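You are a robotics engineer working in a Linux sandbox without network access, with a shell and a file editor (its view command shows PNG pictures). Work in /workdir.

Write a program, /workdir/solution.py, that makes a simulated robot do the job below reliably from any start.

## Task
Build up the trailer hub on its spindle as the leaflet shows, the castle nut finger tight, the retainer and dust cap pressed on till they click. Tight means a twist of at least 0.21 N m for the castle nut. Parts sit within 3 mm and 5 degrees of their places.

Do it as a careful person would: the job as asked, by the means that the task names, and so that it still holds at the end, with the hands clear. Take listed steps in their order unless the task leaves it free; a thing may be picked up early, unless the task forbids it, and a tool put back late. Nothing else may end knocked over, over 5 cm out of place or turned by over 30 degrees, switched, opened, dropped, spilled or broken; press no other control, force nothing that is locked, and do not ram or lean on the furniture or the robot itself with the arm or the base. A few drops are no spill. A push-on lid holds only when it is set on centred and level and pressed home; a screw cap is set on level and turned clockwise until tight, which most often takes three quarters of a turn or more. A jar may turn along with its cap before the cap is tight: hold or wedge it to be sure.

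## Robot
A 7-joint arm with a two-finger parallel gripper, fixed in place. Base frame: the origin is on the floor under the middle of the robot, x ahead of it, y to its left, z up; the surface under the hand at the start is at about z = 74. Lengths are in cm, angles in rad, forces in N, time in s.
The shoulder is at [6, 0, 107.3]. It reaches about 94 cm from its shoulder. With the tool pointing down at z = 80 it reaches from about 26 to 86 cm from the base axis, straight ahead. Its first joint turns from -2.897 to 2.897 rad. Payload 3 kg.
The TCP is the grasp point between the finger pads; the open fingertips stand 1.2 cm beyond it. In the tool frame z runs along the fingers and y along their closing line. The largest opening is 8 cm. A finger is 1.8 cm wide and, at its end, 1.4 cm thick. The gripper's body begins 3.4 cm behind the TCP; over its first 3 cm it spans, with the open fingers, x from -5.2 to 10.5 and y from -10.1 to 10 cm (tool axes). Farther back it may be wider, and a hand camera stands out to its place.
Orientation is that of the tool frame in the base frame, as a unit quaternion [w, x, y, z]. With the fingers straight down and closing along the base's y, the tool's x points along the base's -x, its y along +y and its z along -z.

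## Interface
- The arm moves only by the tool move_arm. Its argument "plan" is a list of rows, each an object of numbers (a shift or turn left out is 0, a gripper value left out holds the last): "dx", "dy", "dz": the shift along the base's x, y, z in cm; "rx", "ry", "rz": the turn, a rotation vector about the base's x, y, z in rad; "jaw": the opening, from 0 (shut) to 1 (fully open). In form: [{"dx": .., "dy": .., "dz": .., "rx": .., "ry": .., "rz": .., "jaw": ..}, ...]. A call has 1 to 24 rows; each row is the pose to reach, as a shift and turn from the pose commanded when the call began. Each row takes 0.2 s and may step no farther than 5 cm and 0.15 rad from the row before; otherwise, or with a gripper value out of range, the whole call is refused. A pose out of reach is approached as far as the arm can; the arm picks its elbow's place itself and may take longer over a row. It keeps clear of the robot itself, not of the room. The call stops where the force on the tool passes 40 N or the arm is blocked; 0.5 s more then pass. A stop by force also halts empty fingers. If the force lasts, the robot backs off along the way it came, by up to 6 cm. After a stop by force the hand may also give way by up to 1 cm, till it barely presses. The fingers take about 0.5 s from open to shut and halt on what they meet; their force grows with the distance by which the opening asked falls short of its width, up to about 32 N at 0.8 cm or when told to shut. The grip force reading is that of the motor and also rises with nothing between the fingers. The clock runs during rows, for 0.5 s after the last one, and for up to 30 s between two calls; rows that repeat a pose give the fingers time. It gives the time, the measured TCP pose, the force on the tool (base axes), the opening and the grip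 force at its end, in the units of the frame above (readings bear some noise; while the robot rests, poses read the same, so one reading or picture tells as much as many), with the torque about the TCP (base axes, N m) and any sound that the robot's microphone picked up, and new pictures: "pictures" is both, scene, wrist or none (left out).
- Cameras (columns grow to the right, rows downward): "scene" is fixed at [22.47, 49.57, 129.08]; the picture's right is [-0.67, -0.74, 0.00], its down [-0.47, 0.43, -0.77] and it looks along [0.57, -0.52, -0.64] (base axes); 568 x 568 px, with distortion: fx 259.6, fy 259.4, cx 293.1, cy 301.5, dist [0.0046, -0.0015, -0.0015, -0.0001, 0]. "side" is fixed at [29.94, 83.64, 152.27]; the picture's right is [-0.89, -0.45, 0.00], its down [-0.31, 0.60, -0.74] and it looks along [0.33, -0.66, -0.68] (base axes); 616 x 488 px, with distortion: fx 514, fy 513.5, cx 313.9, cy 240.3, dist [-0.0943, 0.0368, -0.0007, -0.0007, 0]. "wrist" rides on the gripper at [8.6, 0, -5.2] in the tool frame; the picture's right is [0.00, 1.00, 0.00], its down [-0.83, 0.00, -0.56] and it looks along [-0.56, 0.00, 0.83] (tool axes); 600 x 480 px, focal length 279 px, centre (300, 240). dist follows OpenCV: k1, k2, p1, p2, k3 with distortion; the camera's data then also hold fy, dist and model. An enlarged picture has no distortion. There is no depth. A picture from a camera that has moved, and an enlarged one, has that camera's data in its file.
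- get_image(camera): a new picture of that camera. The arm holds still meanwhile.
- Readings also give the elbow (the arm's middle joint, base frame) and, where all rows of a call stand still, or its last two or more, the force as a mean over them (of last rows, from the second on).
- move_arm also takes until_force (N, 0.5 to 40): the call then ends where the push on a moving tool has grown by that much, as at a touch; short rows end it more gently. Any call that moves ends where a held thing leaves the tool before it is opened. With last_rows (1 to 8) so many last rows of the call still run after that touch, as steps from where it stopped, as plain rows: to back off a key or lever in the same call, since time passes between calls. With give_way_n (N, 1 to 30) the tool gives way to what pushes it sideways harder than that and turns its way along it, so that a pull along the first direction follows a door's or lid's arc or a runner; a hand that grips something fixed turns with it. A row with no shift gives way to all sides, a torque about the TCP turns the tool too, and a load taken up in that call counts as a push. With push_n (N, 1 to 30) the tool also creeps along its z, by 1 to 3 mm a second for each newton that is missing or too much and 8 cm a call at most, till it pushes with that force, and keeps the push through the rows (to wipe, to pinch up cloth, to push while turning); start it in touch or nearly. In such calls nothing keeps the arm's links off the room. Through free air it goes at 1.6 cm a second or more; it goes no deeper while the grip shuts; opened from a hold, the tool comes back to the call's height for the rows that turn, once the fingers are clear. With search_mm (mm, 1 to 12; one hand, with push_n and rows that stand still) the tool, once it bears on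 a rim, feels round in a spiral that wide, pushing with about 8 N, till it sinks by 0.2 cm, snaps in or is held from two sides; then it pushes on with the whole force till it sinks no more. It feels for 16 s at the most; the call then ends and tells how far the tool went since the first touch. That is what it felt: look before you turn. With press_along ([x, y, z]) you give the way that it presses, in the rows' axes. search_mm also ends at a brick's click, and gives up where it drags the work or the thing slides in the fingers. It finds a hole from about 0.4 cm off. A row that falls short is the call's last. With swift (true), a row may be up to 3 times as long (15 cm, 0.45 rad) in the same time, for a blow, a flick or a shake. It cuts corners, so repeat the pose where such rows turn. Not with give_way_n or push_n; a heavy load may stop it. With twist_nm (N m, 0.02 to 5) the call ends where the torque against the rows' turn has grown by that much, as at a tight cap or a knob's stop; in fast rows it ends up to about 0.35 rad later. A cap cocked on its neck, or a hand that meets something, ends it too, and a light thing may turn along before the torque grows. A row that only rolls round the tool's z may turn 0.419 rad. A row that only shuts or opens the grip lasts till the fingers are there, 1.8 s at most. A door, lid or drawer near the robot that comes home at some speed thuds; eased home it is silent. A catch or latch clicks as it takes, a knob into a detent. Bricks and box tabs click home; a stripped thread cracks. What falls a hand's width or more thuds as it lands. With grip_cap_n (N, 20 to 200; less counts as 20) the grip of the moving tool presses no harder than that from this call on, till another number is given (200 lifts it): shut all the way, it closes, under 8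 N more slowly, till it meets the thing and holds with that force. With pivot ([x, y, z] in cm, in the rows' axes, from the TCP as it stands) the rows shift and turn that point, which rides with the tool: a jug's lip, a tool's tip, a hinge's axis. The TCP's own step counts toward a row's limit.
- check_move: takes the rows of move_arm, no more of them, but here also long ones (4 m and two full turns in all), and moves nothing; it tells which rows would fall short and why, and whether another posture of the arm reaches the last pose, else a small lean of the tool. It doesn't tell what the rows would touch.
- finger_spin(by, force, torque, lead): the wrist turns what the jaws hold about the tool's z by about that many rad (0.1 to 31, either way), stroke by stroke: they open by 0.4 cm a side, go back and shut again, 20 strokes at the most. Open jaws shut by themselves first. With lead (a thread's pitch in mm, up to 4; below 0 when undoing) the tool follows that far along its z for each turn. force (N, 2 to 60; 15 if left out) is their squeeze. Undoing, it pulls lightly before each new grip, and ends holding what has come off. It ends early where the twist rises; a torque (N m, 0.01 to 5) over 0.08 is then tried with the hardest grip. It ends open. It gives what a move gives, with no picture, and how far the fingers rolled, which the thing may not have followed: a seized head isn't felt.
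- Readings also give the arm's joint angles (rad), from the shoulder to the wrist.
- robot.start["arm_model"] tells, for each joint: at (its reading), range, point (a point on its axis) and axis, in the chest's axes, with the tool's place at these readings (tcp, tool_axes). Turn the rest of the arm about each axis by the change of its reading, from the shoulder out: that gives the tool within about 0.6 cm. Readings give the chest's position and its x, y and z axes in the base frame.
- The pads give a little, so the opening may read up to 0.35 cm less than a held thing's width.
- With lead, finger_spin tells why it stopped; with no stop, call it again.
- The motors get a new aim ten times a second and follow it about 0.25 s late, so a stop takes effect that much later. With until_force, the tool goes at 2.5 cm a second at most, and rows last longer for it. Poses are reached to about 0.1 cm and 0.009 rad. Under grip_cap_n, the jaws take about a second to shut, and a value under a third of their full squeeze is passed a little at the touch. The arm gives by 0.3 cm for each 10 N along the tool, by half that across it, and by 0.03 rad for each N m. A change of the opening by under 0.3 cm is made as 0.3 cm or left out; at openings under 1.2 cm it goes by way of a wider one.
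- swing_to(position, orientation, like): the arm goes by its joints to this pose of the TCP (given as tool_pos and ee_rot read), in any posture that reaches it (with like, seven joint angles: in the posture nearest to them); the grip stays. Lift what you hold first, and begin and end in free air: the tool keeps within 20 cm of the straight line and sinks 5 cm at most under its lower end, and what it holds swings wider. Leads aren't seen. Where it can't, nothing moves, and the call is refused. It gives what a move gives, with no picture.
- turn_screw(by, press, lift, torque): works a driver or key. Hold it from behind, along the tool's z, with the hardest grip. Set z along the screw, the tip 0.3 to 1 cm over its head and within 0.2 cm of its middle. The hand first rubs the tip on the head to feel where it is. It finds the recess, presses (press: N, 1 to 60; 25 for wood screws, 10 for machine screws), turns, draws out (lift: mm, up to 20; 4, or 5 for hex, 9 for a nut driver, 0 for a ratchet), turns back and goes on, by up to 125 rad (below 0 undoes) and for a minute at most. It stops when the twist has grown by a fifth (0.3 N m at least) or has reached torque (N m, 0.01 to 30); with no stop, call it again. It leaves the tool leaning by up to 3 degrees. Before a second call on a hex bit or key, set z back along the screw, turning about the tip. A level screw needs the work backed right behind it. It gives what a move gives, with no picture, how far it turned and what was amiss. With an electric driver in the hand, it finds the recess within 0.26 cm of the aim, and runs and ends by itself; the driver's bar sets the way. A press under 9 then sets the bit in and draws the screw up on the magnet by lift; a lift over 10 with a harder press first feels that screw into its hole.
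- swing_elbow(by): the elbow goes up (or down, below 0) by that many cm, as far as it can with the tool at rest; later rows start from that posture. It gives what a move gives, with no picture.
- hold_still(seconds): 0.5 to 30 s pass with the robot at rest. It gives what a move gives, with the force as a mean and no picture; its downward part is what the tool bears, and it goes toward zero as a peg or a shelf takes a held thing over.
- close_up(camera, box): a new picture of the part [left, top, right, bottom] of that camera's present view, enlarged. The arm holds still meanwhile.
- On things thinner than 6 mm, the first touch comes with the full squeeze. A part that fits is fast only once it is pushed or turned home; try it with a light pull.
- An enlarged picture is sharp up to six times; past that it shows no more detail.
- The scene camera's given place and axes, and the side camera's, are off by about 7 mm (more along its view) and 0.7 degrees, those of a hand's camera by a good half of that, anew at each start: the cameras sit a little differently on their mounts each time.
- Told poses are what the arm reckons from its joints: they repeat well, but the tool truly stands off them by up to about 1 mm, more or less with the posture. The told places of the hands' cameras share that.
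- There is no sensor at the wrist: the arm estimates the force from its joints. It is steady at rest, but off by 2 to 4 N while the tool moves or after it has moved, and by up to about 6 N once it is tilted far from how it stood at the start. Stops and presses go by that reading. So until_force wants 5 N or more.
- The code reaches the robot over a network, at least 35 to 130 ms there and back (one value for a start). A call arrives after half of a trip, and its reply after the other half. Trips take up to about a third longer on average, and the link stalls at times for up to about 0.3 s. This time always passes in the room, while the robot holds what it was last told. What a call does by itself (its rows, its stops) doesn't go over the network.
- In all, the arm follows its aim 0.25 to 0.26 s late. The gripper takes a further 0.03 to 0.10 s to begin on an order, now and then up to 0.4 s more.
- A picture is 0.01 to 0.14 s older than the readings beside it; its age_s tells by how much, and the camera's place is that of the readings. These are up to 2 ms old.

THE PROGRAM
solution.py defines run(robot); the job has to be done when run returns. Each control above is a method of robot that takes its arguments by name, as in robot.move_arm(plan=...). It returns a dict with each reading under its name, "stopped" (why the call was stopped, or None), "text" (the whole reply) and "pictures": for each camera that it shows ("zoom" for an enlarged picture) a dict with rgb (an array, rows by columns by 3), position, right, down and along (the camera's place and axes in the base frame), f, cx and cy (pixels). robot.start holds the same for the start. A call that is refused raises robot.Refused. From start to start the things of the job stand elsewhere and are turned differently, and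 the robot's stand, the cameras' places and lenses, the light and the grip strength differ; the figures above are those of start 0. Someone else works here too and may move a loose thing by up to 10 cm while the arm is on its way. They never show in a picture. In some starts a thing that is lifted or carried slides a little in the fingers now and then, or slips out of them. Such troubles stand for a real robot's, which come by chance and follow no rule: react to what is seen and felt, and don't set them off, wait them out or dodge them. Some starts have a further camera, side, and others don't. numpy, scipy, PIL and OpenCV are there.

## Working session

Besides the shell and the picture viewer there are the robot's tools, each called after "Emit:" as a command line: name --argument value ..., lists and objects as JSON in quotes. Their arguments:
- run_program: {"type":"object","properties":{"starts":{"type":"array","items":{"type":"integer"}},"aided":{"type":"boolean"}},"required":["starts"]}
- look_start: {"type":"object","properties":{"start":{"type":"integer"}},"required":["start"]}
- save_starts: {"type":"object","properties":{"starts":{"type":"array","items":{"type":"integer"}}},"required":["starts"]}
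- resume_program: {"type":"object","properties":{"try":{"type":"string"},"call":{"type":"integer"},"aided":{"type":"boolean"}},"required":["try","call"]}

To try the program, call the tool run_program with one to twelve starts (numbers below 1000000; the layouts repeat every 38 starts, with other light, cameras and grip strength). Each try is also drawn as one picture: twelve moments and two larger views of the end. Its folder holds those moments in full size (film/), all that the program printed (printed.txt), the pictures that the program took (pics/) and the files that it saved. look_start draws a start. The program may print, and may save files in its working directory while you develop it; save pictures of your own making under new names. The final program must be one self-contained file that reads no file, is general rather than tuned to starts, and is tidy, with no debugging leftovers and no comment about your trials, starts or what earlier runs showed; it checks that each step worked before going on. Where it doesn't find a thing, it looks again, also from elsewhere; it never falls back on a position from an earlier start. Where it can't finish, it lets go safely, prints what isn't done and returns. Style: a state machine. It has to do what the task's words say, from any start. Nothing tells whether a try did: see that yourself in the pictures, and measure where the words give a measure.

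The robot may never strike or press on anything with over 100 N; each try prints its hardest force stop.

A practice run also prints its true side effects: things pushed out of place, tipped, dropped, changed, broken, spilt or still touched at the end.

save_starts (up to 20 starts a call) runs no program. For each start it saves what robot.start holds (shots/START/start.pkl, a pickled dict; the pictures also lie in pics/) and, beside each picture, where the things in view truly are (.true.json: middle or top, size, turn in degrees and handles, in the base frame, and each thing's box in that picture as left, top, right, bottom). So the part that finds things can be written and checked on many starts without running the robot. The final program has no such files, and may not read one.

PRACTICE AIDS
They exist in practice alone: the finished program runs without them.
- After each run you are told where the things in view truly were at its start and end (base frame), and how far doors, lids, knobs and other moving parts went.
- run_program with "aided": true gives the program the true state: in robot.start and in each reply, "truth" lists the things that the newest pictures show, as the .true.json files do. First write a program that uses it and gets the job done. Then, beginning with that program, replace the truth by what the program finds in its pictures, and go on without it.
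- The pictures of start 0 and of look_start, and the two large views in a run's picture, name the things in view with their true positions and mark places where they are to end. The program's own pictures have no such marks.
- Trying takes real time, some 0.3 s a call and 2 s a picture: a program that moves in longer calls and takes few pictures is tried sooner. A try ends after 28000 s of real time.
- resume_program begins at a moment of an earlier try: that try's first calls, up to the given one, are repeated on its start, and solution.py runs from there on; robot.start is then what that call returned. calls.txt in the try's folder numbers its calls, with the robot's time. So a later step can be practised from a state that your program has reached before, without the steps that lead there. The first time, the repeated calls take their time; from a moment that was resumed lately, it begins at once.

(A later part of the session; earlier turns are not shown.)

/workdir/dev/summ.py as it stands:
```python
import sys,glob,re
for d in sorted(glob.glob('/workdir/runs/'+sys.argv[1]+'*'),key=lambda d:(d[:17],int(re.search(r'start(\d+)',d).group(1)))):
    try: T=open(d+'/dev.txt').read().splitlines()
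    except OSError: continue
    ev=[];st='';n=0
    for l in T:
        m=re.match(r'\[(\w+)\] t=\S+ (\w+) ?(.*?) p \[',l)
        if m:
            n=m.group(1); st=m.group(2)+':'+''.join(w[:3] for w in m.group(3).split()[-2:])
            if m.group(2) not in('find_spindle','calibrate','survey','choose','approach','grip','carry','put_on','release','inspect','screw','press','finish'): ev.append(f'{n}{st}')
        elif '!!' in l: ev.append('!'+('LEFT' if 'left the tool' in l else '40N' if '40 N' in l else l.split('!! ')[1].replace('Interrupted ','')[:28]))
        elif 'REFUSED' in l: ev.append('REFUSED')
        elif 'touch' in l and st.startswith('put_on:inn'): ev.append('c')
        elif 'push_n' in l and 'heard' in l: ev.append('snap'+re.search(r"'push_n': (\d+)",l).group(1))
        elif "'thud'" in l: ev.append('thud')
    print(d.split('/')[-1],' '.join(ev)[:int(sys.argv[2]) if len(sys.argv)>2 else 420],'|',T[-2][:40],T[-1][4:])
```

```bash
cd /workdir && python dev/summ.py 090 200; cut -c1-170 runs/090_start133/dev.txt | head -60
```

```text
090_start133 11tip_up:whehub 43tip_up:whehub !LEFT 79recover:whehub !LEFT 134recover:outbea 150set_down:outbea !LEFT 216recover:casnut !LEFT 232recover:casnut snap20 snap20 | The hub is built up. t 1283.5 calls 310 pictures 110 cpu 936
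[1] t=None survey wheel hub p [67.01  8.04 96.41] op 7.96
    fit[2] HUB [64.99 33.55 73.99] tilt 0.0 m 0.07 
    fit[3] HUB [83.68 17.5  74.  ] tilt 0.0 m 0.11 
    fit[4] HUB [ 85.71 -11.65  73.99] tilt 0.0 m 0.06 
    fit[5] HUB [65.06 33.45 74.01] tilt 0.0 m 0.06 
    fallen[5] HUB [61.41 30.1  82.  ] tilt 180.0 m 0.92 
    leaflet [21.5  0.   0. ]
[7] t=191.1 choose wheel hub p [ 38.96   0.01 110.02] op 7.96
[7] t=191.1 approach wheel hub p [ 38.96   0.01 110.02] op 7.96
    fit[6] HUB [61.46 30.3  74.13] tilt 0.0 m 0.39 
    fallen[6] HUB [61.55 30.21 82.01] tilt 180.0 m 0.95 
    grasp roll -1.38 tilt -0.00 shift [-4.17  4.17  5.  ] cost 12.0 direct False
[11] t=226.0 tip_up wheel hub p [57.21 34.31 90.03] op 7.68
[16] t=256.0 survey wheel hub p [50.28 41.51 93.08] op 8.01
    fit[8] HUB [63.72 36.56 73.99] tilt 0.0 m 0.08 
    fit[9] HUB [83.69 17.48 73.99] tilt 0.0 m 0.13 
    fit[10] HUB [ 85.57 -11.7   73.98] tilt 0.0 m 0.08 
    fit[11] HUB [63.59 36.67 73.99] tilt 0.0 m 0.10 
    fallen[11] HUB [66.73 37.57 80.44] tilt 120.1 m 0.16 
    fit[12] HUB [83.88 17.54 73.99] tilt 0.0 m 0.10 
    fallen[12] HUB [80.88 14.22 81.99] tilt 180.0 m 0.13 
    fit[13] HUB [ 85.5  -11.67  74.01] tilt 0.0 m 0.06 
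    fallen[13] HUB [ 83.96 -11.01  74.44] tilt 8.0 m 0.17 
    fit[15] HUB [81.61 15.98 73.98] tilt 0.0 m 0.07 
    fit[16] HUB [ 82.34 -13.48  74.02] tilt 0.0 m 0.06 
    fit[17] HUB [82.26 -3.92 74.01] tilt 0.0 m 0.07 
    fit[18] HUB [81.68 16.02 73.99] tilt 0.0 m 0.14 
    fallen[18] HUB [89.1  18.09 80.54] tilt 121.1 m 0.19 
    fit[19] HUB [ 85.02 -13.87  74.01] tilt 0.0 m 0.05 
    fallen[19] HUB [ 85.04 -12.36  74.99] tilt 19.4 m 0.21 
    fit[20] HUB [82.26 -3.87 74.  ] tilt 0.0 m 0.06 
    fallen[20] HUB [86.71 -2.02 80.65] tilt 120.0 m 0.20 
    fit[22] HUB [59.48 36.19 73.99] tilt 0.0 m 0.07 
    fit[23] HUB [84.85 15.29 73.99] tilt 0.0 m 0.09 
    fit[24] HUB [ 84.73 -13.08  74.  ] tilt 0.0 m 0.08 
    fit[25] CAP [70.76 -6.44 74.02] tilt 0.0 m 0.09 
    fit[26] HUB [59.37 36.13 73.97] tilt 0.0 m 0.09 
    fallen[26] HUB [56.53 37.18 80.39] tilt 119.5 m 0.94 
[39] t=400.4 choose wheel hub p [ 50.87  22.03 109.97] op 8.01
[39] t=400.4 approach wheel hub p [ 50.87  22.03 109.97] op 8.01
    fit[27] HUB [59.9  33.67 73.99] tilt 0.0 m 0.13 
    fallen[27] HUB [56.63 37.19 80.4 ] tilt 120.0 m 0.71 
    fallen[27] HUB [56.63 37.19 80.4 ] tilt 120.0 m 0.71 
    grasp roll 1.73 tilt -0.00 shift [ 2.62 -3.3   6.58] cost 12.0 direct False
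[43] t=440.8 tip_up wheel hub p [61.29 31.19 92.  ] op 7.7
[48] t=486.1 survey wheel hub p [50.93 44.36 93.16] op 8.01
    fit[29] HUB [50.07 45.   73.83] tilt 0.0 m 0.54 
    fit[30] HUB [84.23 14.   73.97] tilt 0.0 m 0.12 
    fit[31] HUB [ 85.49 -11.58  74.  ] tilt 0.0 m 0.06 
    fit[32] HUB [50.06 44.98 73.86] tilt 0.0 m 0.54 
    fallen[32] HUB [48.74 44.04 74.36] tilt 7.9 m 0.25 
    fallen[32] HUB [50.32 42.65 81.6 ] tilt 133.7 m 0.30 
    fit[33] HUB [84.32 14.01 74.01] tilt 0.0 m 0.11 
    fallen[33] HUB [83.8  12.78 74.87] tilt 18.8 m 0.19 
    fit[34] HUB [ 85.63 -11.68  73.99] tilt 0.0 m 0.10 
    fallen[34] HUB [ 84.03 -11.04  74.36] tilt 8.9 m 0.16 
    fit[36] HUB [81.62 16.07 74.  ] tilt 0.0 m 0.12 
    fit[37] HUB [ 85.13 -13.8   74.  ] tilt 0.0 m 0.09 
    fit[38] HUB [82.27 -3.93 74.01] tilt 0.0 m 0.05 
    fit[39] HUB [81.69 16.03 73.99] tilt 0.0 m 0.13 
```

View /workdir/runs/090_start133/film.png

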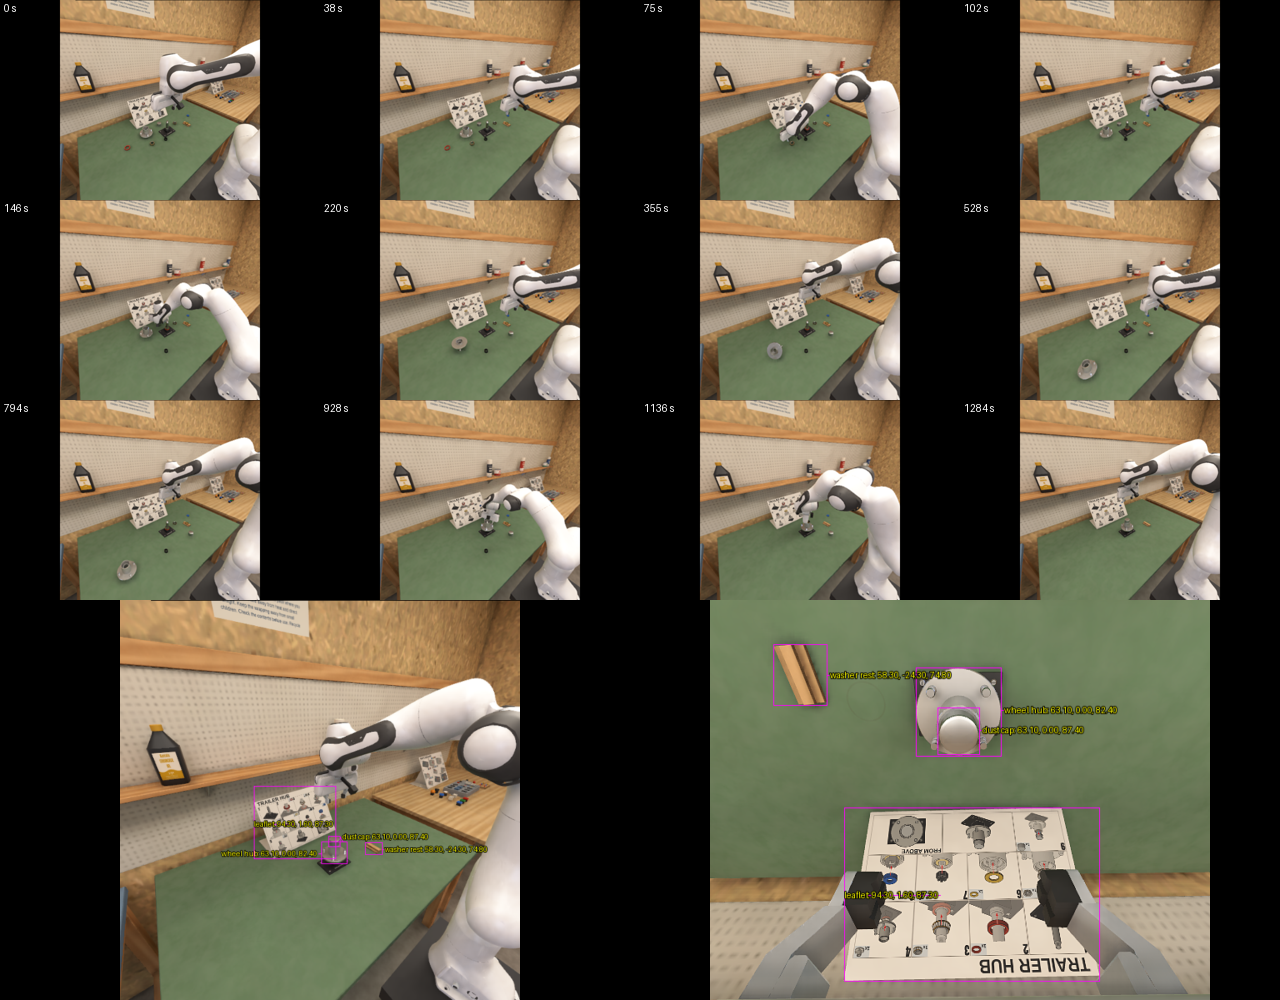

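```bash
cd /workdir && cut -c1-170 runs/090_start133/dev.txt | sed -n 60,150p
```

```text
    fit[39] HUB [81.69 16.03 73.99] tilt 0.0 m 0.13 
    fallen[39] HUB [89.06 17.95 80.63] tilt 120.8 m 0.22 
    fit[40] HUB [ 85.1  -14.08  74.03] tilt 0.0 m 0.10 
    fallen[40] HUB [ 84.95 -12.16  74.95] tilt 18.5 m 0.17 
    fit[41] HUB [82.27 -3.93 74.01] tilt 0.0 m 0.06 
    fallen[41] HUB [ 85.62 -10.63  82.04] tilt 180.0 m 0.20 
    fit[43] HUB [50.11 44.93 73.98] tilt 0.0 m 0.86 
    fit[44] CAP [69.32 -5.31 73.99] tilt 0.0 m 0.06 
[68] t=642.2 choose wheel hub p [ 50.82  22.04 110.02] op 8.01
[68] t=642.2 approach wheel hub p [ 50.82  22.04 110.02] op 8.01
    fit[45] HUB [50.24 44.99 74.01] tilt 0.0 m 0.92 
    grasp roll 0.07 tilt -0.00 shift [0.  0.  2.3] cost 0.0 direct True
[72] t=651.7 grip wheel hub p [50.08 44.92 87.26] op 7.7
    fit[46] HUB [50.24 44.98 74.  ] tilt 0.0 m 0.98 
[78] t=661.5 carry wheel hub p [50.23 44.94 82.18] op 5.7 held [0.06 0.   6.26] [-0. -0. -1.]
      79 move_arm {} p [50.24, 45.0, 93.82] F [-1.0, -0.8, 1.5] op 0.0 {'row 5: the held thing left the tool'}
   !! Interrupted stopped in row 5: the held thing left the tool; the commanded pose is now the measured one
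[79] t=663.0 recover wheel hub p [50.24 45.   93.82] op 0.0 held [0.06 0.   6.26] [-0. -0. -1.]
[80] t=664.1 survey wheel hub p [50.26 45.01 93.86] op 8.01
    fit[48] HUB [49.69 45.37 73.93] tilt 0.0 m 0.43 
    fit[49] HUB [83.73 17.5  73.97] tilt 0.0 m 0.11 
    fit[50] HUB [ 85.41 -11.64  74.01] tilt 0.0 m 0.07 
    fit[51] HUB [49.72 45.43 73.88] tilt 0.0 m 0.44 
    fallen[51] HUB [50.72 43.19 80.5 ] tilt 120.4 m 0.20 
    fallen[51] HUB [50.63 45.42 80.57] tilt 107.0 m 0.23 
    fit[52] HUB [83.69 17.48 73.99] tilt 0.0 m 0.11 
    fallen[52] HUB [83.34 13.52 74.33] tilt 7.9 m 0.14 
    fit[53] HUB [ 85.66 -11.68  74.01] tilt 0.0 m 0.10 
    fallen[53] HUB [ 84.09 -12.45  75.06] tilt 20.4 m 0.20 
    fit[55] HUB [81.69 16.02 74.  ] tilt 0.0 m 0.09 
    fit[56] HUB [ 82.02 -13.36  74.01] tilt 0.0 m 0.07 
    fit[57] HUB [82.04 -3.83 74.  ] tilt 0.0 m 0.05 
    fit[58] HUB [81.7  16.01 73.99] tilt 0.0 m 0.10 
    fallen[58] HUB [89.1  18.03 80.57] tilt 121.2 m 0.24 
    fit[59] HUB [ 85.08 -14.09  74.02] tilt 0.0 m 0.10 
    fallen[59] HUB [ 86.47 -11.4   74.8 ] tilt 17.5 m 0.17 
    fit[60] HUB [81.99 -3.84 74.  ] tilt 0.0 m 0.06 
    fallen[60] HUB [86.92 -2.03 80.48] tilt 120.3 m 0.18 
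    fit[62] HUB [49.76 45.38 73.97] tilt 0.0 m 0.83 
    fit[63] CAP [70.63 -6.38 74.01] tilt 0.0 m 0.06 
[100] t=819.4 choose wheel hub p [ 50.84  22.06 110.01] op 8.01
[100] t=819.4 approach wheel hub p [ 50.84  22.06 110.01] op 8.01
    fit[64] HUB [49.88 45.44 74.01] tilt 0.0 m 0.90 
    grasp roll 0.06 tilt -0.00 shift [0.  0.  2.3] cost 0.0 direct True
[104] t=829.2 grip wheel hub p [49.72 45.37 87.31] op 7.7
    fit[65] HUB [49.88 45.45 74.  ] tilt 0.0 m 0.98 
[110] t=839.3 carry wheel hub p [49.92 45.48 82.3 ] op 5.7 held [-0.   -0.01  6.27] [ 0.  0. -1.]
    fit[66] HUB [62.93  0.13 90.07] tilt 0.1 m 0.93 
[113] t=844.1 put_on wheel hub p [62.94  0.13 96.38] op 5.7 held [ 0.   -0.04  6.31] [ 0.  0. -1.]
      116 move_arm {'until_force': 6} p [63.08, 0.09, 84.61] F [0.1, 0.8, -5.7] op 5.7 {"row 20: touch; the commanded pose now lies on the row's line, as far
[116] t=856.1 release wheel hub p [63.08  0.09 84.61] op 5.7 held [ 0.   -0.04  6.31] [ 0.  0. -1.]
[118] t=858.0 inspect wheel hub p [63.04  0.08 84.61] op 8.01
    fit[67] HUB [63.01  0.13 78.35] tilt 0.2 m 0.88 
[121] t=860.4 survey wheel hub p [62.97  0.14 94.11] op 8.01
[123] t=863.9 choose wheel hub p [ 38.96  -0.05 109.95] op 8.01
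[123] t=863.9 approach outer bearing p [ 38.96  -0.05 109.95] op 8.01
    fit[69] WIDE_END_UP [ 67.08 -14.55  74.01] tilt 0.0 m 0.94 
    grasp roll 1.83 tilt -0.00 shift [0.   0.   1.05] cost 0.5 direct True
[127] t=870.5 grip outer bearing p [ 66.95 -14.47  82.83] op 6.4
    fit[70] WIDE_END_UP [ 67.04 -14.55  73.98] tilt 0.0 m 0.91 
[133] t=879.6 carry outer bearing p [ 67.   -14.53  77.8 ] op 4.27 held [-0.04  0.    1.82] [ 0. -0. -1.]
      134 move_arm {} p [66.97, -14.58, 90.83] F [-0.2, -0.3, 0.6] op 0.0 {'row 5: the held thing left the tool'}
   !! Interrupted stopped in row 5: the held thing left the tool; the commanded pose is now the measured one
[134] t=881.2 recover outer bearing p [ 66.97 -14.58  90.83] op 0.0 held [-0.04  0.    1.82] [ 0. -0. -1.]
[136] t=883.1 survey outer bearing p [ 66.92 -14.55  93.1 ] op 6.69
    fit[72] WIDE_END_UP [71.66 -9.38 74.03] tilt 0.0 m 0.43 
    fit[73] WIDE_END_UP [71.65 -9.37 74.03] tilt 0.0 m 0.43 
    fallen[73] WIDE_END_UP [71.45 -9.33 75.73] tilt 179.7 m 0.92 
[140] t=886.5 choose outer bearing p [ 38.93  -0.08 110.04] op 6.69
[140] t=886.5 approach outer bearing p [ 38.93  -0.08 110.04] op 6.69
    fit[74] WIDE_END_UP [71.77 -9.45 73.99] tilt 0.0 m 0.55 
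    fallen[74] WIDE_END_UP [71.78 -9.48 75.51] tilt 180.0 m 0.97 
    grasp roll 2.09 tilt 0.42 shift [-0.04  0.1   0.5 ] cost 24.9 direct False
[144] t=908.0 grip outer bearing p [71.38 -9.17 82.44] op 6.38
    fit[75] WIDE_END_UP [71.77 -9.49 75.46] tilt 180.0 m 1.00 
      148 move_arm {'until_force': 6} p [71.76, -9.52, 75.45] F [-2.6, -1.3, 1.7] op 6.38 {"row 7: touch; the commanded pose now lies on the row's line, as far 
[150] t=930.4 set_down outer bearing p [71.66 -9.36 77.49] op 4.22 held [ 0.12 -0.    0.06] [0.41 0.   0.91]
      154 move_arm {'until_force': 6} p [58.14, 19.99, 76.45] F [0.7, 3.0, 0.9] op 4.22 {"row 14: touch; the commanded pose now lies on the row's line, as far
[157] t=944.9 survey outer bearing p [60.5  20.95 78.08] op 6.71
    fit[77] WIDE_END_UP [60.22 22.21 74.05] tilt 0.0 m 0.87 
[162] t=951.5 choose outer bearing p [ 39.    -0.01 110.03] op 6.71
[162] t=951.5 approach outer bearing p [ 39.    -0.01 110.03] op 6.71
    fit[78] WIDE_END_UP [60.37 22.31 73.97] tilt 0.0 m 0.92 
    grasp roll 0.00 tilt -0.00 shift [0.   0.   1.05] cost 0.0 direct True
[166] t=957.6 grip outer bearing p [60.24 22.17 82.85] op 6.42
    fit[79] WIDE_END_UP [60.39 22.32 73.96] tilt 0.0 m 0.93 
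[172] t=966.6 carry outer bearing p [60.34 22.3  77.72] op 4.29 held [-0.03  0.    1.8 ] [-0. -0. -1.]
    fit[80] WIDE_END_UP [62.93  0.1  90.3 ] tilt 0.6 m 0.96 
[175] t=970.2 put_on outer bearing p [62.96  0.1  92.1 ] op 4.29 held [0.02 0.   1.8 ] [-0. -0. -1.]
[177] t=975.0 release outer bearing p [62.99  0.08 87.67] op 4.29 held [0.02 0.   1.8 ] [-0. -0. -1.]
[179] t=976.9 inspect outer bearing p [62.99  0.08 87.67] op 6.69
```

```bash
cd /workdir && cat src/a_vision.py
```

```text
"""Builds up the trailer hub on its spindle in the leaflet's order.

The hand camera is calibrated on the spindle. Each part is then found on the bench, gripped,
measured in the fingers, fitted, and measured once more in its place. Lengths are in cm.
"""
from contextlib import suppress
from dataclasses import dataclass, field
from itertools import islice, product

import cv2
import numpy as np
from scipy.ndimage import binary_opening
from scipy.optimize import least_squares
from scipy.spatial.transform import Rotation

BENCH = 74.0
SHOULDER = np.array([6.0, 0.0, 107.3])
ALONG, ACROSS, UP = np.eye(3)
DOWN = np.diag([-1.0, 1.0, -1.0])        # the tool's axes with the fingers straight down
FAINT_MATCH, GOOD_MATCH, SURE_MATCH = 0.35, 0.6, 0.75    # shares of a shape's edges that a picture confirms


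def turn(vector):
    return Rotation.from_rotvec(vector).as_matrix()


def unit(vector):
    return vector / np.maximum(np.linalg.norm(vector, axis=-1, keepdims=True), 1e-9)


def heading(angle):
    return np.array([np.cos(angle), np.sin(angle), 0.0])


def at_height(point, z):
    return np.r_[point[:2], z]


def lean_of(axis):
    """The rotation vector that tips the vertical onto this axis."""
    side = np.cross(UP, axis)
    return unit(side) * np.arctan2(np.linalg.norm(side), axis[2])


def level_distance(a, b):
    return np.linalg.norm((a - b)[..., :2], axis=-1)


def wrap(angle, period=2 * np.pi):
    return (angle + period / 2) % period - period / 2


def ramp(x, low, high):
    return np.clip((x - low) / (high - low), 0, 1)


def span(reach, step):
    count = int(np.ceil(reach / step))
    return np.arange(-count, count + 1) * step


def lattice(*lines):
    """All sums of one vector out of each (direction, reach, step) line."""
    points = np.zeros((1, 3))
    for direction, reach, step in lines:
        points = (points[:, None] + span(reach, step)[:, None] * direction).reshape(-1, 3)
    return points


def level_grid(reach, step):
    return lattice((ALONG, reach, step), (ACROSS, reach, step))


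# ---------------------------------------------------------------- shapes

def ring(radius, z, x=0.0, y=0.0, count=64):
    """Points and tangents along a level circle."""
    a = (np.arange(count) + 0.5) * 2 * np.pi / count
    return (np.c_[x + radius * np.cos(a), y + radius * np.sin(a), np.full(count, z)],
            np.c_[-np.sin(a), np.cos(a), np.zeros(count)])


def line(start, end, count):
    start, end = np.array(start, float), np.array(end, float)
    share = (np.arange(count)[:, None] + 0.5) / count
    return start + share * (end - start), np.tile(unit(end - start), (count, 1))


def outline(corners, z, count):
    return [line([*a, z], [*b, z], count) for a, b in zip(corners, np.roll(corners, -1, 0))]


def lathe(*profile):
    """The inside test of a solid of revolution with this (radius, z) profile."""
    cell = 0.025
    grid = np.zeros((600, 300), np.uint8)
    cv2.fillPoly(grid, [np.round(np.array(profile) / cell).astype(np.int32) + [0, 4]], 1)
    grid = cv2.erode(grid, np.ones((5, 5), np.uint8)) > 0

    def inside(p):
        row = np.clip(p[..., 2] / cell + 4.5, 0, 599).astype(int)
        return grid[row, np.minimum(np.hypot(p[..., 0], p[..., 1]) / cell + 0.5, 299).astype(int)]
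    return inside


class Shape:
    """The edges that show from above and from below, and the solid that hides some of them."""

    def __init__(self, edges, profile, inside=None, under_edges=None, period=0.0, tilts=()):
        self.above = [np.vstack(column) for column in zip(*edges)]
        self.below = [np.vstack(column) for column in zip(*(under_edges or edges))]
        self.profile, self.inside = np.array(profile, float), inside or lathe(*profile)
        self.radius, self.height = self.profile.max(0)
        self.widest = self.profile[self.profile[:, 0] == self.radius, 1]    # the heights at which it has that radius
        self.period = period            # of its turn about the axis; 0 for a round thing
        # The tilts at which it may rest after a fall: freely, and propped up against something.
        self.tilts = tilts, np.arange(0.55, max(tilts, default=0), 0.22)

    def depth(self, tilt):
        """How far the lowest point lies under the middle."""
        radius, z = self.profile.T
        return (radius * np.sin(tilt) - (z - self.height / 2) * np.cos(tilt)).max()


LEANING = (0.15, 0.33)
OVERTURNED = (np.pi, np.pi - 0.15, np.pi - 0.33)


def round_shape(rings, overturned_rings, profile, tilts):
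    """The rings are the (radius, z) of the edges, as it stands upright and as it stands upside down."""
    height = max(z for _, z in profile)
    return Shape([ring(*r) for r in rings], profile, tilts=tilts,
                 under_edges=[ring(radius, height - z) for radius, z in overturned_rings])


def hub_shape():
    edges = [ring(*r) for r in [(2.85, 7.956), (2.786, 8.0), (2.485, 8.0), (2.392, 7.866), (6.189, 2.036)]]
    edges += [ring(0.492, 4.753, x, y, 16) for x, y in product((-3.588, 3.588), repeat=2)]
    under_edges = [ring(*r) for r in [(6.09, 1.2), (6.19, 1.312), (6.19, 2.08), (2.847, 0), (2.512, 0), (2.849, 1.204),
                                      (2.842, 8.0), (1.906, 1.91), (1.395, 2.058)]]
    profile = [(2.4, 0), (2.85, 0), (2.85, 1.2), (6.1, 1.2), (6.2, 1.3), (6.2, 2.05), (2.85, 2.05),
               (2.85, 8.0), (2.4, 8.0)]
    return Shape(edges, profile, under_edges=under_edges, period=np.pi / 2, tilts=(np.pi, 2.09, *LEANING))


def nut_shape():
    """A hexagon with a bore, and a small block standing over each flat."""
    normals = np.array([heading(k * np.pi / 3)[:2] for k in range(6)])
    corners = np.array([1.648 * heading((k + 0.5) * np.pi / 3)[:2] for k in range(6)])
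    edges = outline(corners, 0.0, 14) + outline(corners, 1.292, 8) + [ring(0.966, z, count=32) for z in (0, 1.292)]
    edges += [line([*corner, 0], [*corner, 1.292], 10) for corner in corners]
    for normal in normals:
        side = 0.316 * np.array([-normal[1], normal[0]])
        for middle in (0.985 * normal, 1.263 * normal):
            edges += [line([*(middle - side), 1.766], [*(middle + side), 1.766], 4)]
            edges += [line([*end, 1.35], [*end, 1.72], 2) for end in (middle - side, middle + side)]

    def inside(p):
        out, z = (p[..., :2] @ normals.T).max(-1), p[..., 2]
        square = (p[..., :2] ** 2).sum(-1)
        body = (out < 1.4) & (square > 1.0) & (z > 0.03) & (z < 1.26)
        return body | (out > 1.0) & (out < 1.245) & (square - out ** 2 < 0.088) & (z > 1.2) & (z < 1.745)
    profile = [(1.43, 0), (1.43, 1.29), (1.26, 1.78)]
    return Shape(edges, profile, inside, period=np.pi / 3, tilts=(*OVERTURNED, np.pi / 2, *LEANING))


def spindle_shape(with_plate):
    shaft = lathe((0, 3.8), (1.6, 3.8), (1.6, 4.5), (1.25, 4.7), (1.25, 11.3), (0.95, 11.7),
                  (0.95, 12.93), (0.78, 13.11), (0, 13.11))
    edges = [ring(0.777, 13.11), ring(0.943, 12.935), ring(1.25, 11.31), ring(1.6, 4.5)]
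    edges += [ring(0.5, 0.81, x, y, 20) for x, y in product((-3.6, 3.6), (-5.6, 5.6))]
    if with_plate:
        edges += outline(np.array([(5, 7), (-5, 7), (-5, -7), (5, -7)]), 0.5, 40)

    def inside(p):
        return shaft(p) | (np.abs(p[..., :2]).max(-1) < 2.5) & (p[..., 2] < 3.8)
    return Shape(edges, [(8.6, 0), (0.78, 13.11)], inside, period=np.pi)


SPINDLE, SPINDLE_AND_PLATE = spindle_shape(False), spindle_shape(True)
HUB, NUT = hub_shape(), nut_shape()
SEAL_FACE = [(2.287, 0.836), (2.226, 0.897), (1.724, 0.897), (1.622, 0.795), (2.284, 0.046), (1.644, 0.085)]
SEAL = round_shape(SEAL_FACE, SEAL_FACE, [(1.63, 0), (2.3, 0), (2.3, 0.9), (1.63, 0.9)], (np.pi / 2, *LEANING))
BEARING_BORE = [(1.418, 1.497), (1.27, 1.345), (1.317, 0.077)]
NARROW_END = [*BEARING_BORE, (1.87, 1.4), (1.73, 1.496), (1.905, 1.23), (2.17, 0.116)]
WIDE_END = [*BEARING_BORE, (2.187, 1.376), (2.093, 1.493), (1.868, 0.092)]
NARROW_END_UP = round_shape(
    NARROW_END, WIDE_END, [(1.28, 0), (2.2, 0), (2.2, 0.2), (1.88, 1.4), (1.76, 1.5), (1.42, 1.5), (1.28, 1.35)],
    (*OVERTURNED, 1.83, *LEANING))
WIDE_END_UP = round_shape(
    WIDE_END, NARROW_END, [(1.28, 0), (1.88, 0), (2.2, 1.3), (2.2, 1.4), (2.09, 1.5), (1.42, 1.5), (1.28, 1.35)],
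    (*OVERTURNED, 1.31, *LEANING))
WASHER_FACE = [(1.893, 0.263), (1.843, 0.3), (1.038, 0.3), (0.975, 0.24), (1.877, 0.03), (0.994, 0.03)]
WASHER = round_shape(WASHER_FACE, WASHER_FACE, [(0.98, 0), (1.9, 0), (1.9, 0.3), (0.98, 0.3)], (*LEANING, 0.55, 1.4))
RETAINER = round_shape(
    [(1.626, 0.995), (1.58, 1.04), (0.637, 1.04), (0.587, 0.99), (0.597, 0.63), (1.625, 0.05)],
    [(1.626, 0.99), (1.46, 0.99), (1.346, 0.869), (1.351, 0.435), (0.588, 0.381), (1.625, 0.05)],
    [(1.35, 0), (1.63, 0), (1.63, 1.04), (0.6, 1.04), (0.6, 0.63), (1.35, 0.63)], (*OVERTURNED, np.pi / 2, *LEANING))
CAP = round_shape(
    [(2.239, 3.14), (2.588, 0.804), (2.33, 0.802)],
    [(2.041, 3.207), (2.248, 3.206), (2.357, 3.077), (2.359, 2.615), (2.591, 2.606), (2.341, 0.315)],
    [(2.0, 0), (2.2, 0), (2.33, 0.15), (2.33, 0.6), (2.59, 0.6), (2.59, 0.8), (2.33, 0.8), (2.33, 2.88),
     (2.24, 3.14), (0, 3.2), (0, 2.9), (2.0, 2.9)], (*OVERTURNED, 1.69, *LEANING))


@dataclass
class Pose:
    """Where a shape stands: the middle of its foot, its axes, and how well the picture agreed."""
    foot: np.ndarray
    axes: np.ndarray = field(default_factory=lambda: np.eye(3))
    match: float = 0.0

    @property
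    def axis(self):
        return self.axes[:, 2]

    @property
    def tilt(self):
        return np.arccos(np.clip(self.axis[2], -1, 1))

    @property
    def lying(self):
        return np.sin(self.tilt) > 0.8

    @property
    def yaw(self):
        return np.arctan2(self.axes[1, 0], self.axes[0, 0])

    def place(self, points):
        return self.foot + points @ self.axes.T

    def local(self, points):
        return (points - self.foot) @ np.linalg.inv(self.axes).T

    def middle(self, shape):
        return self.foot + self.axis * shape.height / 2

    def moved(self, shape, move):
        """Shifted by move[:3], and turned by move[3:] about the shape's middle."""
        return pose_about(shape, self.middle(shape) + move[:3], turn(move[3:]) @ self.axes)

    def overturned(self, shape):
        return Pose(self.place(shape.height * UP), self.axes @ DOWN, self.match)


def pose_about(shape, middle, axes):
    return Pose(middle - axes[:, 2] * shape.height / 2, axes)


def poses_at_tilt(shape, middle, tilt):
    """The shape tilted that far in all directions, and turned about its own axis where that shows."""
    level, lying = np.sin(tilt) < 0.01, np.sin(tilt) > 0.8
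    count = 1 if level else 12 if np.sin(tilt) < 0.4 else int(25 * shape.radius * np.sin(tilt))
    directions = np.linspace(0, 2 * np.pi, count, endpoint=False)
    spin_step = min(0.12, 0.35 / shape.radius) if level else 0.4
    spins = [0.0] if lying or not shape.period else np.arange(0, shape.period, spin_step)
    return [pose_about(shape, middle, turn(direction * UP) @ turn(tilt * ACROSS) @ turn(spin * UP))
            for direction, spin in product(directions, spins)]


def best_of(poses):
    return max(poses, key=lambda pose: pose.match, default=Pose(np.zeros(3)))


# ---------------------------------------------------------------- pictures

class View:
    """One picture of the hand camera. mount is the camera's shift and turn off its told place."""

    def __init__(self, picture, mount):
        self.rgb, self.f, self.mount = picture["rgb"], picture["f"], mount
        self.centre = np.array([picture["cx"], picture["cy"]]) - 0.5
        u, _, vt = np.linalg.svd(np.array([picture["right"], picture["down"], picture["along"]], float).T)
        self.told = np.array(picture["position"], float), u @ vt
        self.size = np.array(self.rgb.shape[1::-1])
        self.tone = cv2.GaussianBlur(np.sqrt(self.rgb.astype(np.float32) / 255), (0, 0), 1.1)
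        self.known_edge_maps = {}

    def camera(self, mount=None):
        mount = self.mount if mount is None else mount
        origin, axes = self.told
        return origin + axes @ mount[:3], axes @ turn(mount[3:])

    def project(self, points, mount=None):
        origin, axes = self.camera(mount)
        p = (points - origin) @ axes
        return self.centre + self.f * p[..., :2] / np.maximum(p[..., 2:], 1e-3)

    def scale(self, point):
        """Pixels per cm at that point."""
        origin, axes = self.camera()
        return self.f / max((point - origin) @ axes[:, 2], 1.0)

    def holds(self, pixels, border=3):
        return ((pixels > border) & (pixels < self.size - 1 - border)).all(-1)

    def visible(self, shape, pose, hiders=()):
        """Points and tangents of the shape's edges that this camera can see, and each point's share in them.
        Points that fall together in the picture count as one; a shape that is mostly hidden counts less."""
        origin = self.camera()[0]
        points, tangents = shape.above if pose.local(origin)[2] > shape.height / 2 else shape.below
        placed = pose.place(points)
        steps = np.r_[np.arange(0.1, 3, 0.08), np.arange(3, 15, 0.2)]
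        rays = placed[:, None] + steps[:, None] * unit(origin - placed)[:, None]
        pixels, facing = self.project(placed), ~shape.inside(pose.local(rays)).any(1)
        seen = facing & self.holds(pixels)
        for inside, where in hiders:
            seen[seen] = ~inside(where.local(rays[seen])).any(1)
        shares = 1 / (np.abs(pixels[seen, None] - pixels[seen]).max(-1) < 3).sum(1)
        weight = min(2 * seen.sum() / max(facing.sum(), 1), 1)
        return points[seen], tangents[seen], weight * shares / max(shares.sum(), 30)

    def normals(self, pose, points, tangents):
        pixels = self.project(pose.place(points))
        along = unit(self.project(pose.place(points + 0.01 * tangents)) - pixels)
        return pixels, along[:, ::-1] * [1, -1]

    def edges(self, pixels, normals, reach):
        """For each pixel the offset along its normal to a nearby edge, and whether there is one."""
        offsets = span(reach + 1, 0.5)
        profile = 0
        for side in (-1.5, 0, 1.5):
            at = pixels[:, None] + side * normals[:, None, ::-1] * [1, -1] + offsets[:, None] * normals[:, None]
            profile = profile + cv2.remap(self.tone, at.astype(np.float32), None, cv2.INTER_LINEAR,
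                                          borderMode=cv2.BORDER_REPLICATE) / 3
        slope = np.linalg.norm(profile[:, 2:] - profile[:, :-2], axis=2)
        before, here, after, offsets = slope[:, :-2], slope[:, 1:-1], slope[:, 2:], offsets[2:-2]
        peaks = (here >= before) & (here >= after) & (here > 0.006)
        score = peaks * np.sqrt(here) * np.exp(-(offsets / reach) ** 2)
        best = np.arange(len(pixels)), score.argmax(1)
        bend = np.minimum(before[best] - 2 * here[best] + after[best], -1e-6)
        return offsets[best[1]] + 0.25 * (before[best] - after[best]) / bend, peaks[best]

    def edge_maps(self, blur):
        """How clearly an edge runs through each pixel, for each of 12 directions of its normal."""
        if blur in self.known_edge_maps:
            return self.known_edge_maps[blur]
        tone = cv2.GaussianBlur(self.tone, (0, 0), blur)
        gx, gy = (cv2.Sobel(tone, cv2.CV_32F, *order, scale=blur / 8) for order in ((1, 0), (0, 1)))
        xx, yy, xy = (gx * gx).sum(2), (gy * gy).sum(2), (gx * gy).sum(2)
        maps = []
        for a in np.arange(12) * np.pi / 12:
            across = np.maximum(xx * np.cos(a) ** 2 + yy * np.sin(a) ** 2 + xy * np.sin(2 * a), 0)
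            edge = np.maximum(np.sqrt(across) - 2 * np.sqrt(np.maximum(xx + yy - across, 0)), 0)
            maps.append(edge / (edge + 0.02))
        return self.known_edge_maps.setdefault(blur, np.array(maps, np.float32))

    def colours(self):
        """How much each pixel looks like each material, judged against the bench's own green."""
        log = np.log(cv2.GaussianBlur(self.rgb.astype(np.float32), (0, 0), 0.7) + 8)
        bench = log[..., 1] - log[..., ::2].max(-1) > 0.06
        log = log - np.median(log[bench] if bench.any() else log[0], axis=0)
        red, blue, light = log[..., 0] - log[..., 1], log[..., 2] - log[..., 1], log[..., 1]
        dark = ramp(-light, 0.45, 0.7) * ramp(-red, -0.35, -0.25)
        green = ramp(-np.hypot(red, blue), -0.13, -0.06)
        return {"green": green * (1 - dark), "dark": dark, "other": 1 - green,
                "red": ramp(red, 0.33, 0.5) * ramp(blue, -0.2, -0.1),
                "blue": ramp(blue - red, 0.3, 0.7),
                "brass": ramp(-blue, 0.3, 0.45) * ramp(red, 0.15, 0.3),
                "wood": ramp(red - blue, 0.2, 0.35) * ramp(red, 0.15, 0.3),
                "steel": ramp(red, 0.07, 0.14) * ramp(-red, -0.45, -0.35) * ramp(blue, -0.05, 0.05) * (1 - dark)}

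    def sample(self, image, points):
        """The image's values at a grid of points in the room."""
        return cv2.remap(image.astype(np.float32), self.project(points).astype(np.float32), None, cv2.INTER_LINEAR)


def search(view, shape, poses, shifts, hiders, blur):
    """Yields these poses, each with all these shifts, beginning with the one whose edges show best."""
    maps, scores = view.edge_maps(blur), np.zeros((len(poses), len(shifts)))
    for pose, row in zip(poses, scores):
        points, tangents, shares = view.visible(shape, pose, hiders)
        if len(points) < 20:
            continue
        every = min(len(points) * len(shifts) // 600000, len(points) // 50) + 1
        points, tangents = points[::every], tangents[::every]
        normals = view.normals(pose, points, tangents)[1]
        bins = np.round(np.arctan2(normals[:, 1], normals[:, 0]) * 12 / np.pi).astype(int) % 12
        shifted = np.clip(view.project(pose.place(points) + shifts[:, None]) + 0.5, 0, view.size - 1).astype(int)
        row[:] = maps[bins, shifted[..., 1], shifted[..., 0]] @ shares[::every] * every
    while scores.max() > 0:
        which, shift = np.unravel_index(scores.argmax(), scores.shape)
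        yield Pose(poses[which].foot + shifts[shift], poses[which].axes, scores.max())
        scores[:, np.linalg.norm(shifts - shifts[shift], axis=1) < 0.15] = 0


def refine(view, shape, pose, ways, hiders, reaches):
    """Fits the pose to the edges in the view. ways has a row for each way in which it may move."""
    x = np.zeros(len(ways))

    def pose_at(x):
        return pose.moved(shape, x @ ways)

    def misfit(x):
        return ((view.project(pose_at(x).place(points[found])) - targets[found]) * normals[found]).sum(1)

    for reach in reaches:
        points, tangents, shares = view.visible(shape, pose_at(x), hiders)
        if len(points) < 20:
            return Pose(pose.foot, pose.axes)
        pixels, normals = view.normals(pose_at(x), points, tangents)
        offsets, found = view.edges(pixels, normals, reach)
        targets = pixels + offsets[:, None] * normals
        for _ in range(3):
            error = misfit(x)
            slopes = np.array([misfit(x + 1e-3 * step) - error for step in np.eye(len(x))]).T / 1e-3
            weighted = slopes.T * (0.5 / (1 + (error / (0.35 * reach)) ** 2))
            x = x - np.linalg.solve(weighted @ slopes + np.eye(len(x)), weighted @ error + x)
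    result = pose_at(x)
    found[found] = np.abs(misfit(x)) < max(1.2, 0.028 * view.scale(result.foot))
    result.match = shares @ binary_opening(found, np.ones(3))
    return result


def locate(view, shape, poses, shifts, ways, hiders=(), blur=2.0, reaches=(6, 4, 3, 2.5, 2, 2), starts=4):
    """The pose that fits the view best, refined from the most promising starts.
    A middling fit may have caught on the wrong edges, so the poses close to it are searched as well."""
    best = best_of([])
    for _ in range(2):
        for start in islice(search(view, shape, poses, shifts, hiders, blur), starts):
            best = best_of([best, refine(view, shape, start, ways, hiders, reaches)])
            if best.match > SURE_MATCH:
                return best
        if best.match < FAINT_MATCH:
            break
        turns = lattice(*[(unit(way), 0.08, 0.04) for way in ways[:, 3:] if np.linalg.norm(way) > 0.025])
        poses = [best.moved(shape, np.r_[0, 0, 0, rotation]) for rotation in turns]
        shifts = lattice(*[(unit(way), 0.24, 0.06) for way in ways[:, :3] if np.linalg.norm(way) > 0.07])
        blur, reaches = 1.5, reaches[2:]
    return best


def freedom(x=0.0, y=0.0, z=0.0, rx=0.0, ry=0.0, rz=0.0, axes=np.eye(3)):
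    """Ways for refine: shifts along and turns about the given axes, each of the size to be expected."""
    rows = np.diag([x, y, z, rx, ry, rz]) @ np.kron(np.eye(2), axes.T)
    return rows[np.abs(rows).sum(1) > 0]


# Each look is a list of bands round a thing's axis: material, height, inner and outer radius,
# and the shares of that material between which the band goes from unlike to like the thing.
LOOKS = {
    "spindle": [("dark", 0.8, 2.0, 5.2, 0.2, 1.0), ("green", 0.8, 8.5, 9.5, 0.1, 1.0)],
    "seal": [("red", 0.7, 1.7, 2.2, 0.1, 0.9), ("red", 0.5, 0, 0.8, 1.0, 0.0), ("green", 0.4, 3.2, 3.8, 0.0, 0.9)],
    "retainer": [("blue", 0.7, 0.7, 1.55, 0.1, 0.95), ("green", 0.5, 2.5, 3.1, 0.0, 0.9)],
    "washer": [("brass", 1.5, 1.1, 1.7, 0.1, 1.0), ("green", 0.5, 5.5, 6.5, 0.1, 0.8)],
    "hub": [("steel", 2.0, 3.0, 5.8, 0.2, 0.9), ("green", 1.5, 7.2, 8.2, 0.2, 0.8)],
    "nut": [("dark", 0.9, 0, 1.5, 0.2, 0.95), ("green", 0.9, 2.8, 3.4, 0.3, 0.95)],
    "cap": [("steel", 3.3, 0, 1.9, 0.4, 1.0), ("green", 2.5, 3.9, 4.6, 0.3, 0.95)],
    "bearing": [("other", 1.5, 1.45, 1.95, 0.4, 1.0), ("other", 1.5, 0, 0.9, 1.3, 0.2),
                ("red", 1.2, 1.4, 2.2, 0.6, 0.1), ("green", 0.7, 3.2, 3.8, 0.3, 0.95)],
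}
CELL = 0.25
FINGER_ROW = 335                         # the open fingers cover the wide picture below this row


class BenchMap:
    """A wide picture laid out on a level grid at the bench's height."""

    def __init__(self, view):
        origin, axes = view.camera()
        middle, side = origin + axes[:, 2] * (BENCH - origin[2]) / axes[2, 2], span(55.0, CELL)
        self.grid = np.stack(np.broadcast_arrays(middle[0] + side[:, None], middle[1] + side, BENCH), -1)
        pixels = view.project(self.grid)
        self.seen = view.holds(pixels) & (pixels[..., 1] < FINGER_ROW)
        self.view, self.colours = view, view.colours()

    def share(self, material, z, inner, outer):
        """For each cell, the share of that material in a band round it."""
        radius = np.hypot(*np.meshgrid(span(outer, CELL), span(outer, CELL)))
        band = ((radius >= inner) & (radius <= outer)).astype(np.float32)
        return cv2.filter2D(self.view.sample(self.colours[material], self.grid + z * UP), -1, band / band.sum())

    def places(self, look, allowed=True, count=3):
        """The places that resemble the look most, as (score, foot)."""
        score = np.prod([ramp(self.share(*band[:4]), *band[4:]) for band in LOOKS[look]], axis=0)
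        score = cv2.GaussianBlur(score * (self.seen & allowed), (0, 0), 1.5)
        found = []
        while len(found) < count and score.max() > 0.15:
            foot = self.grid.reshape(-1, 3)[score.argmax()]
            found.append((score.max(), foot))
            score[level_distance(self.grid, foot) < LOOKS[look][-1][3]] = 0
        return found
```

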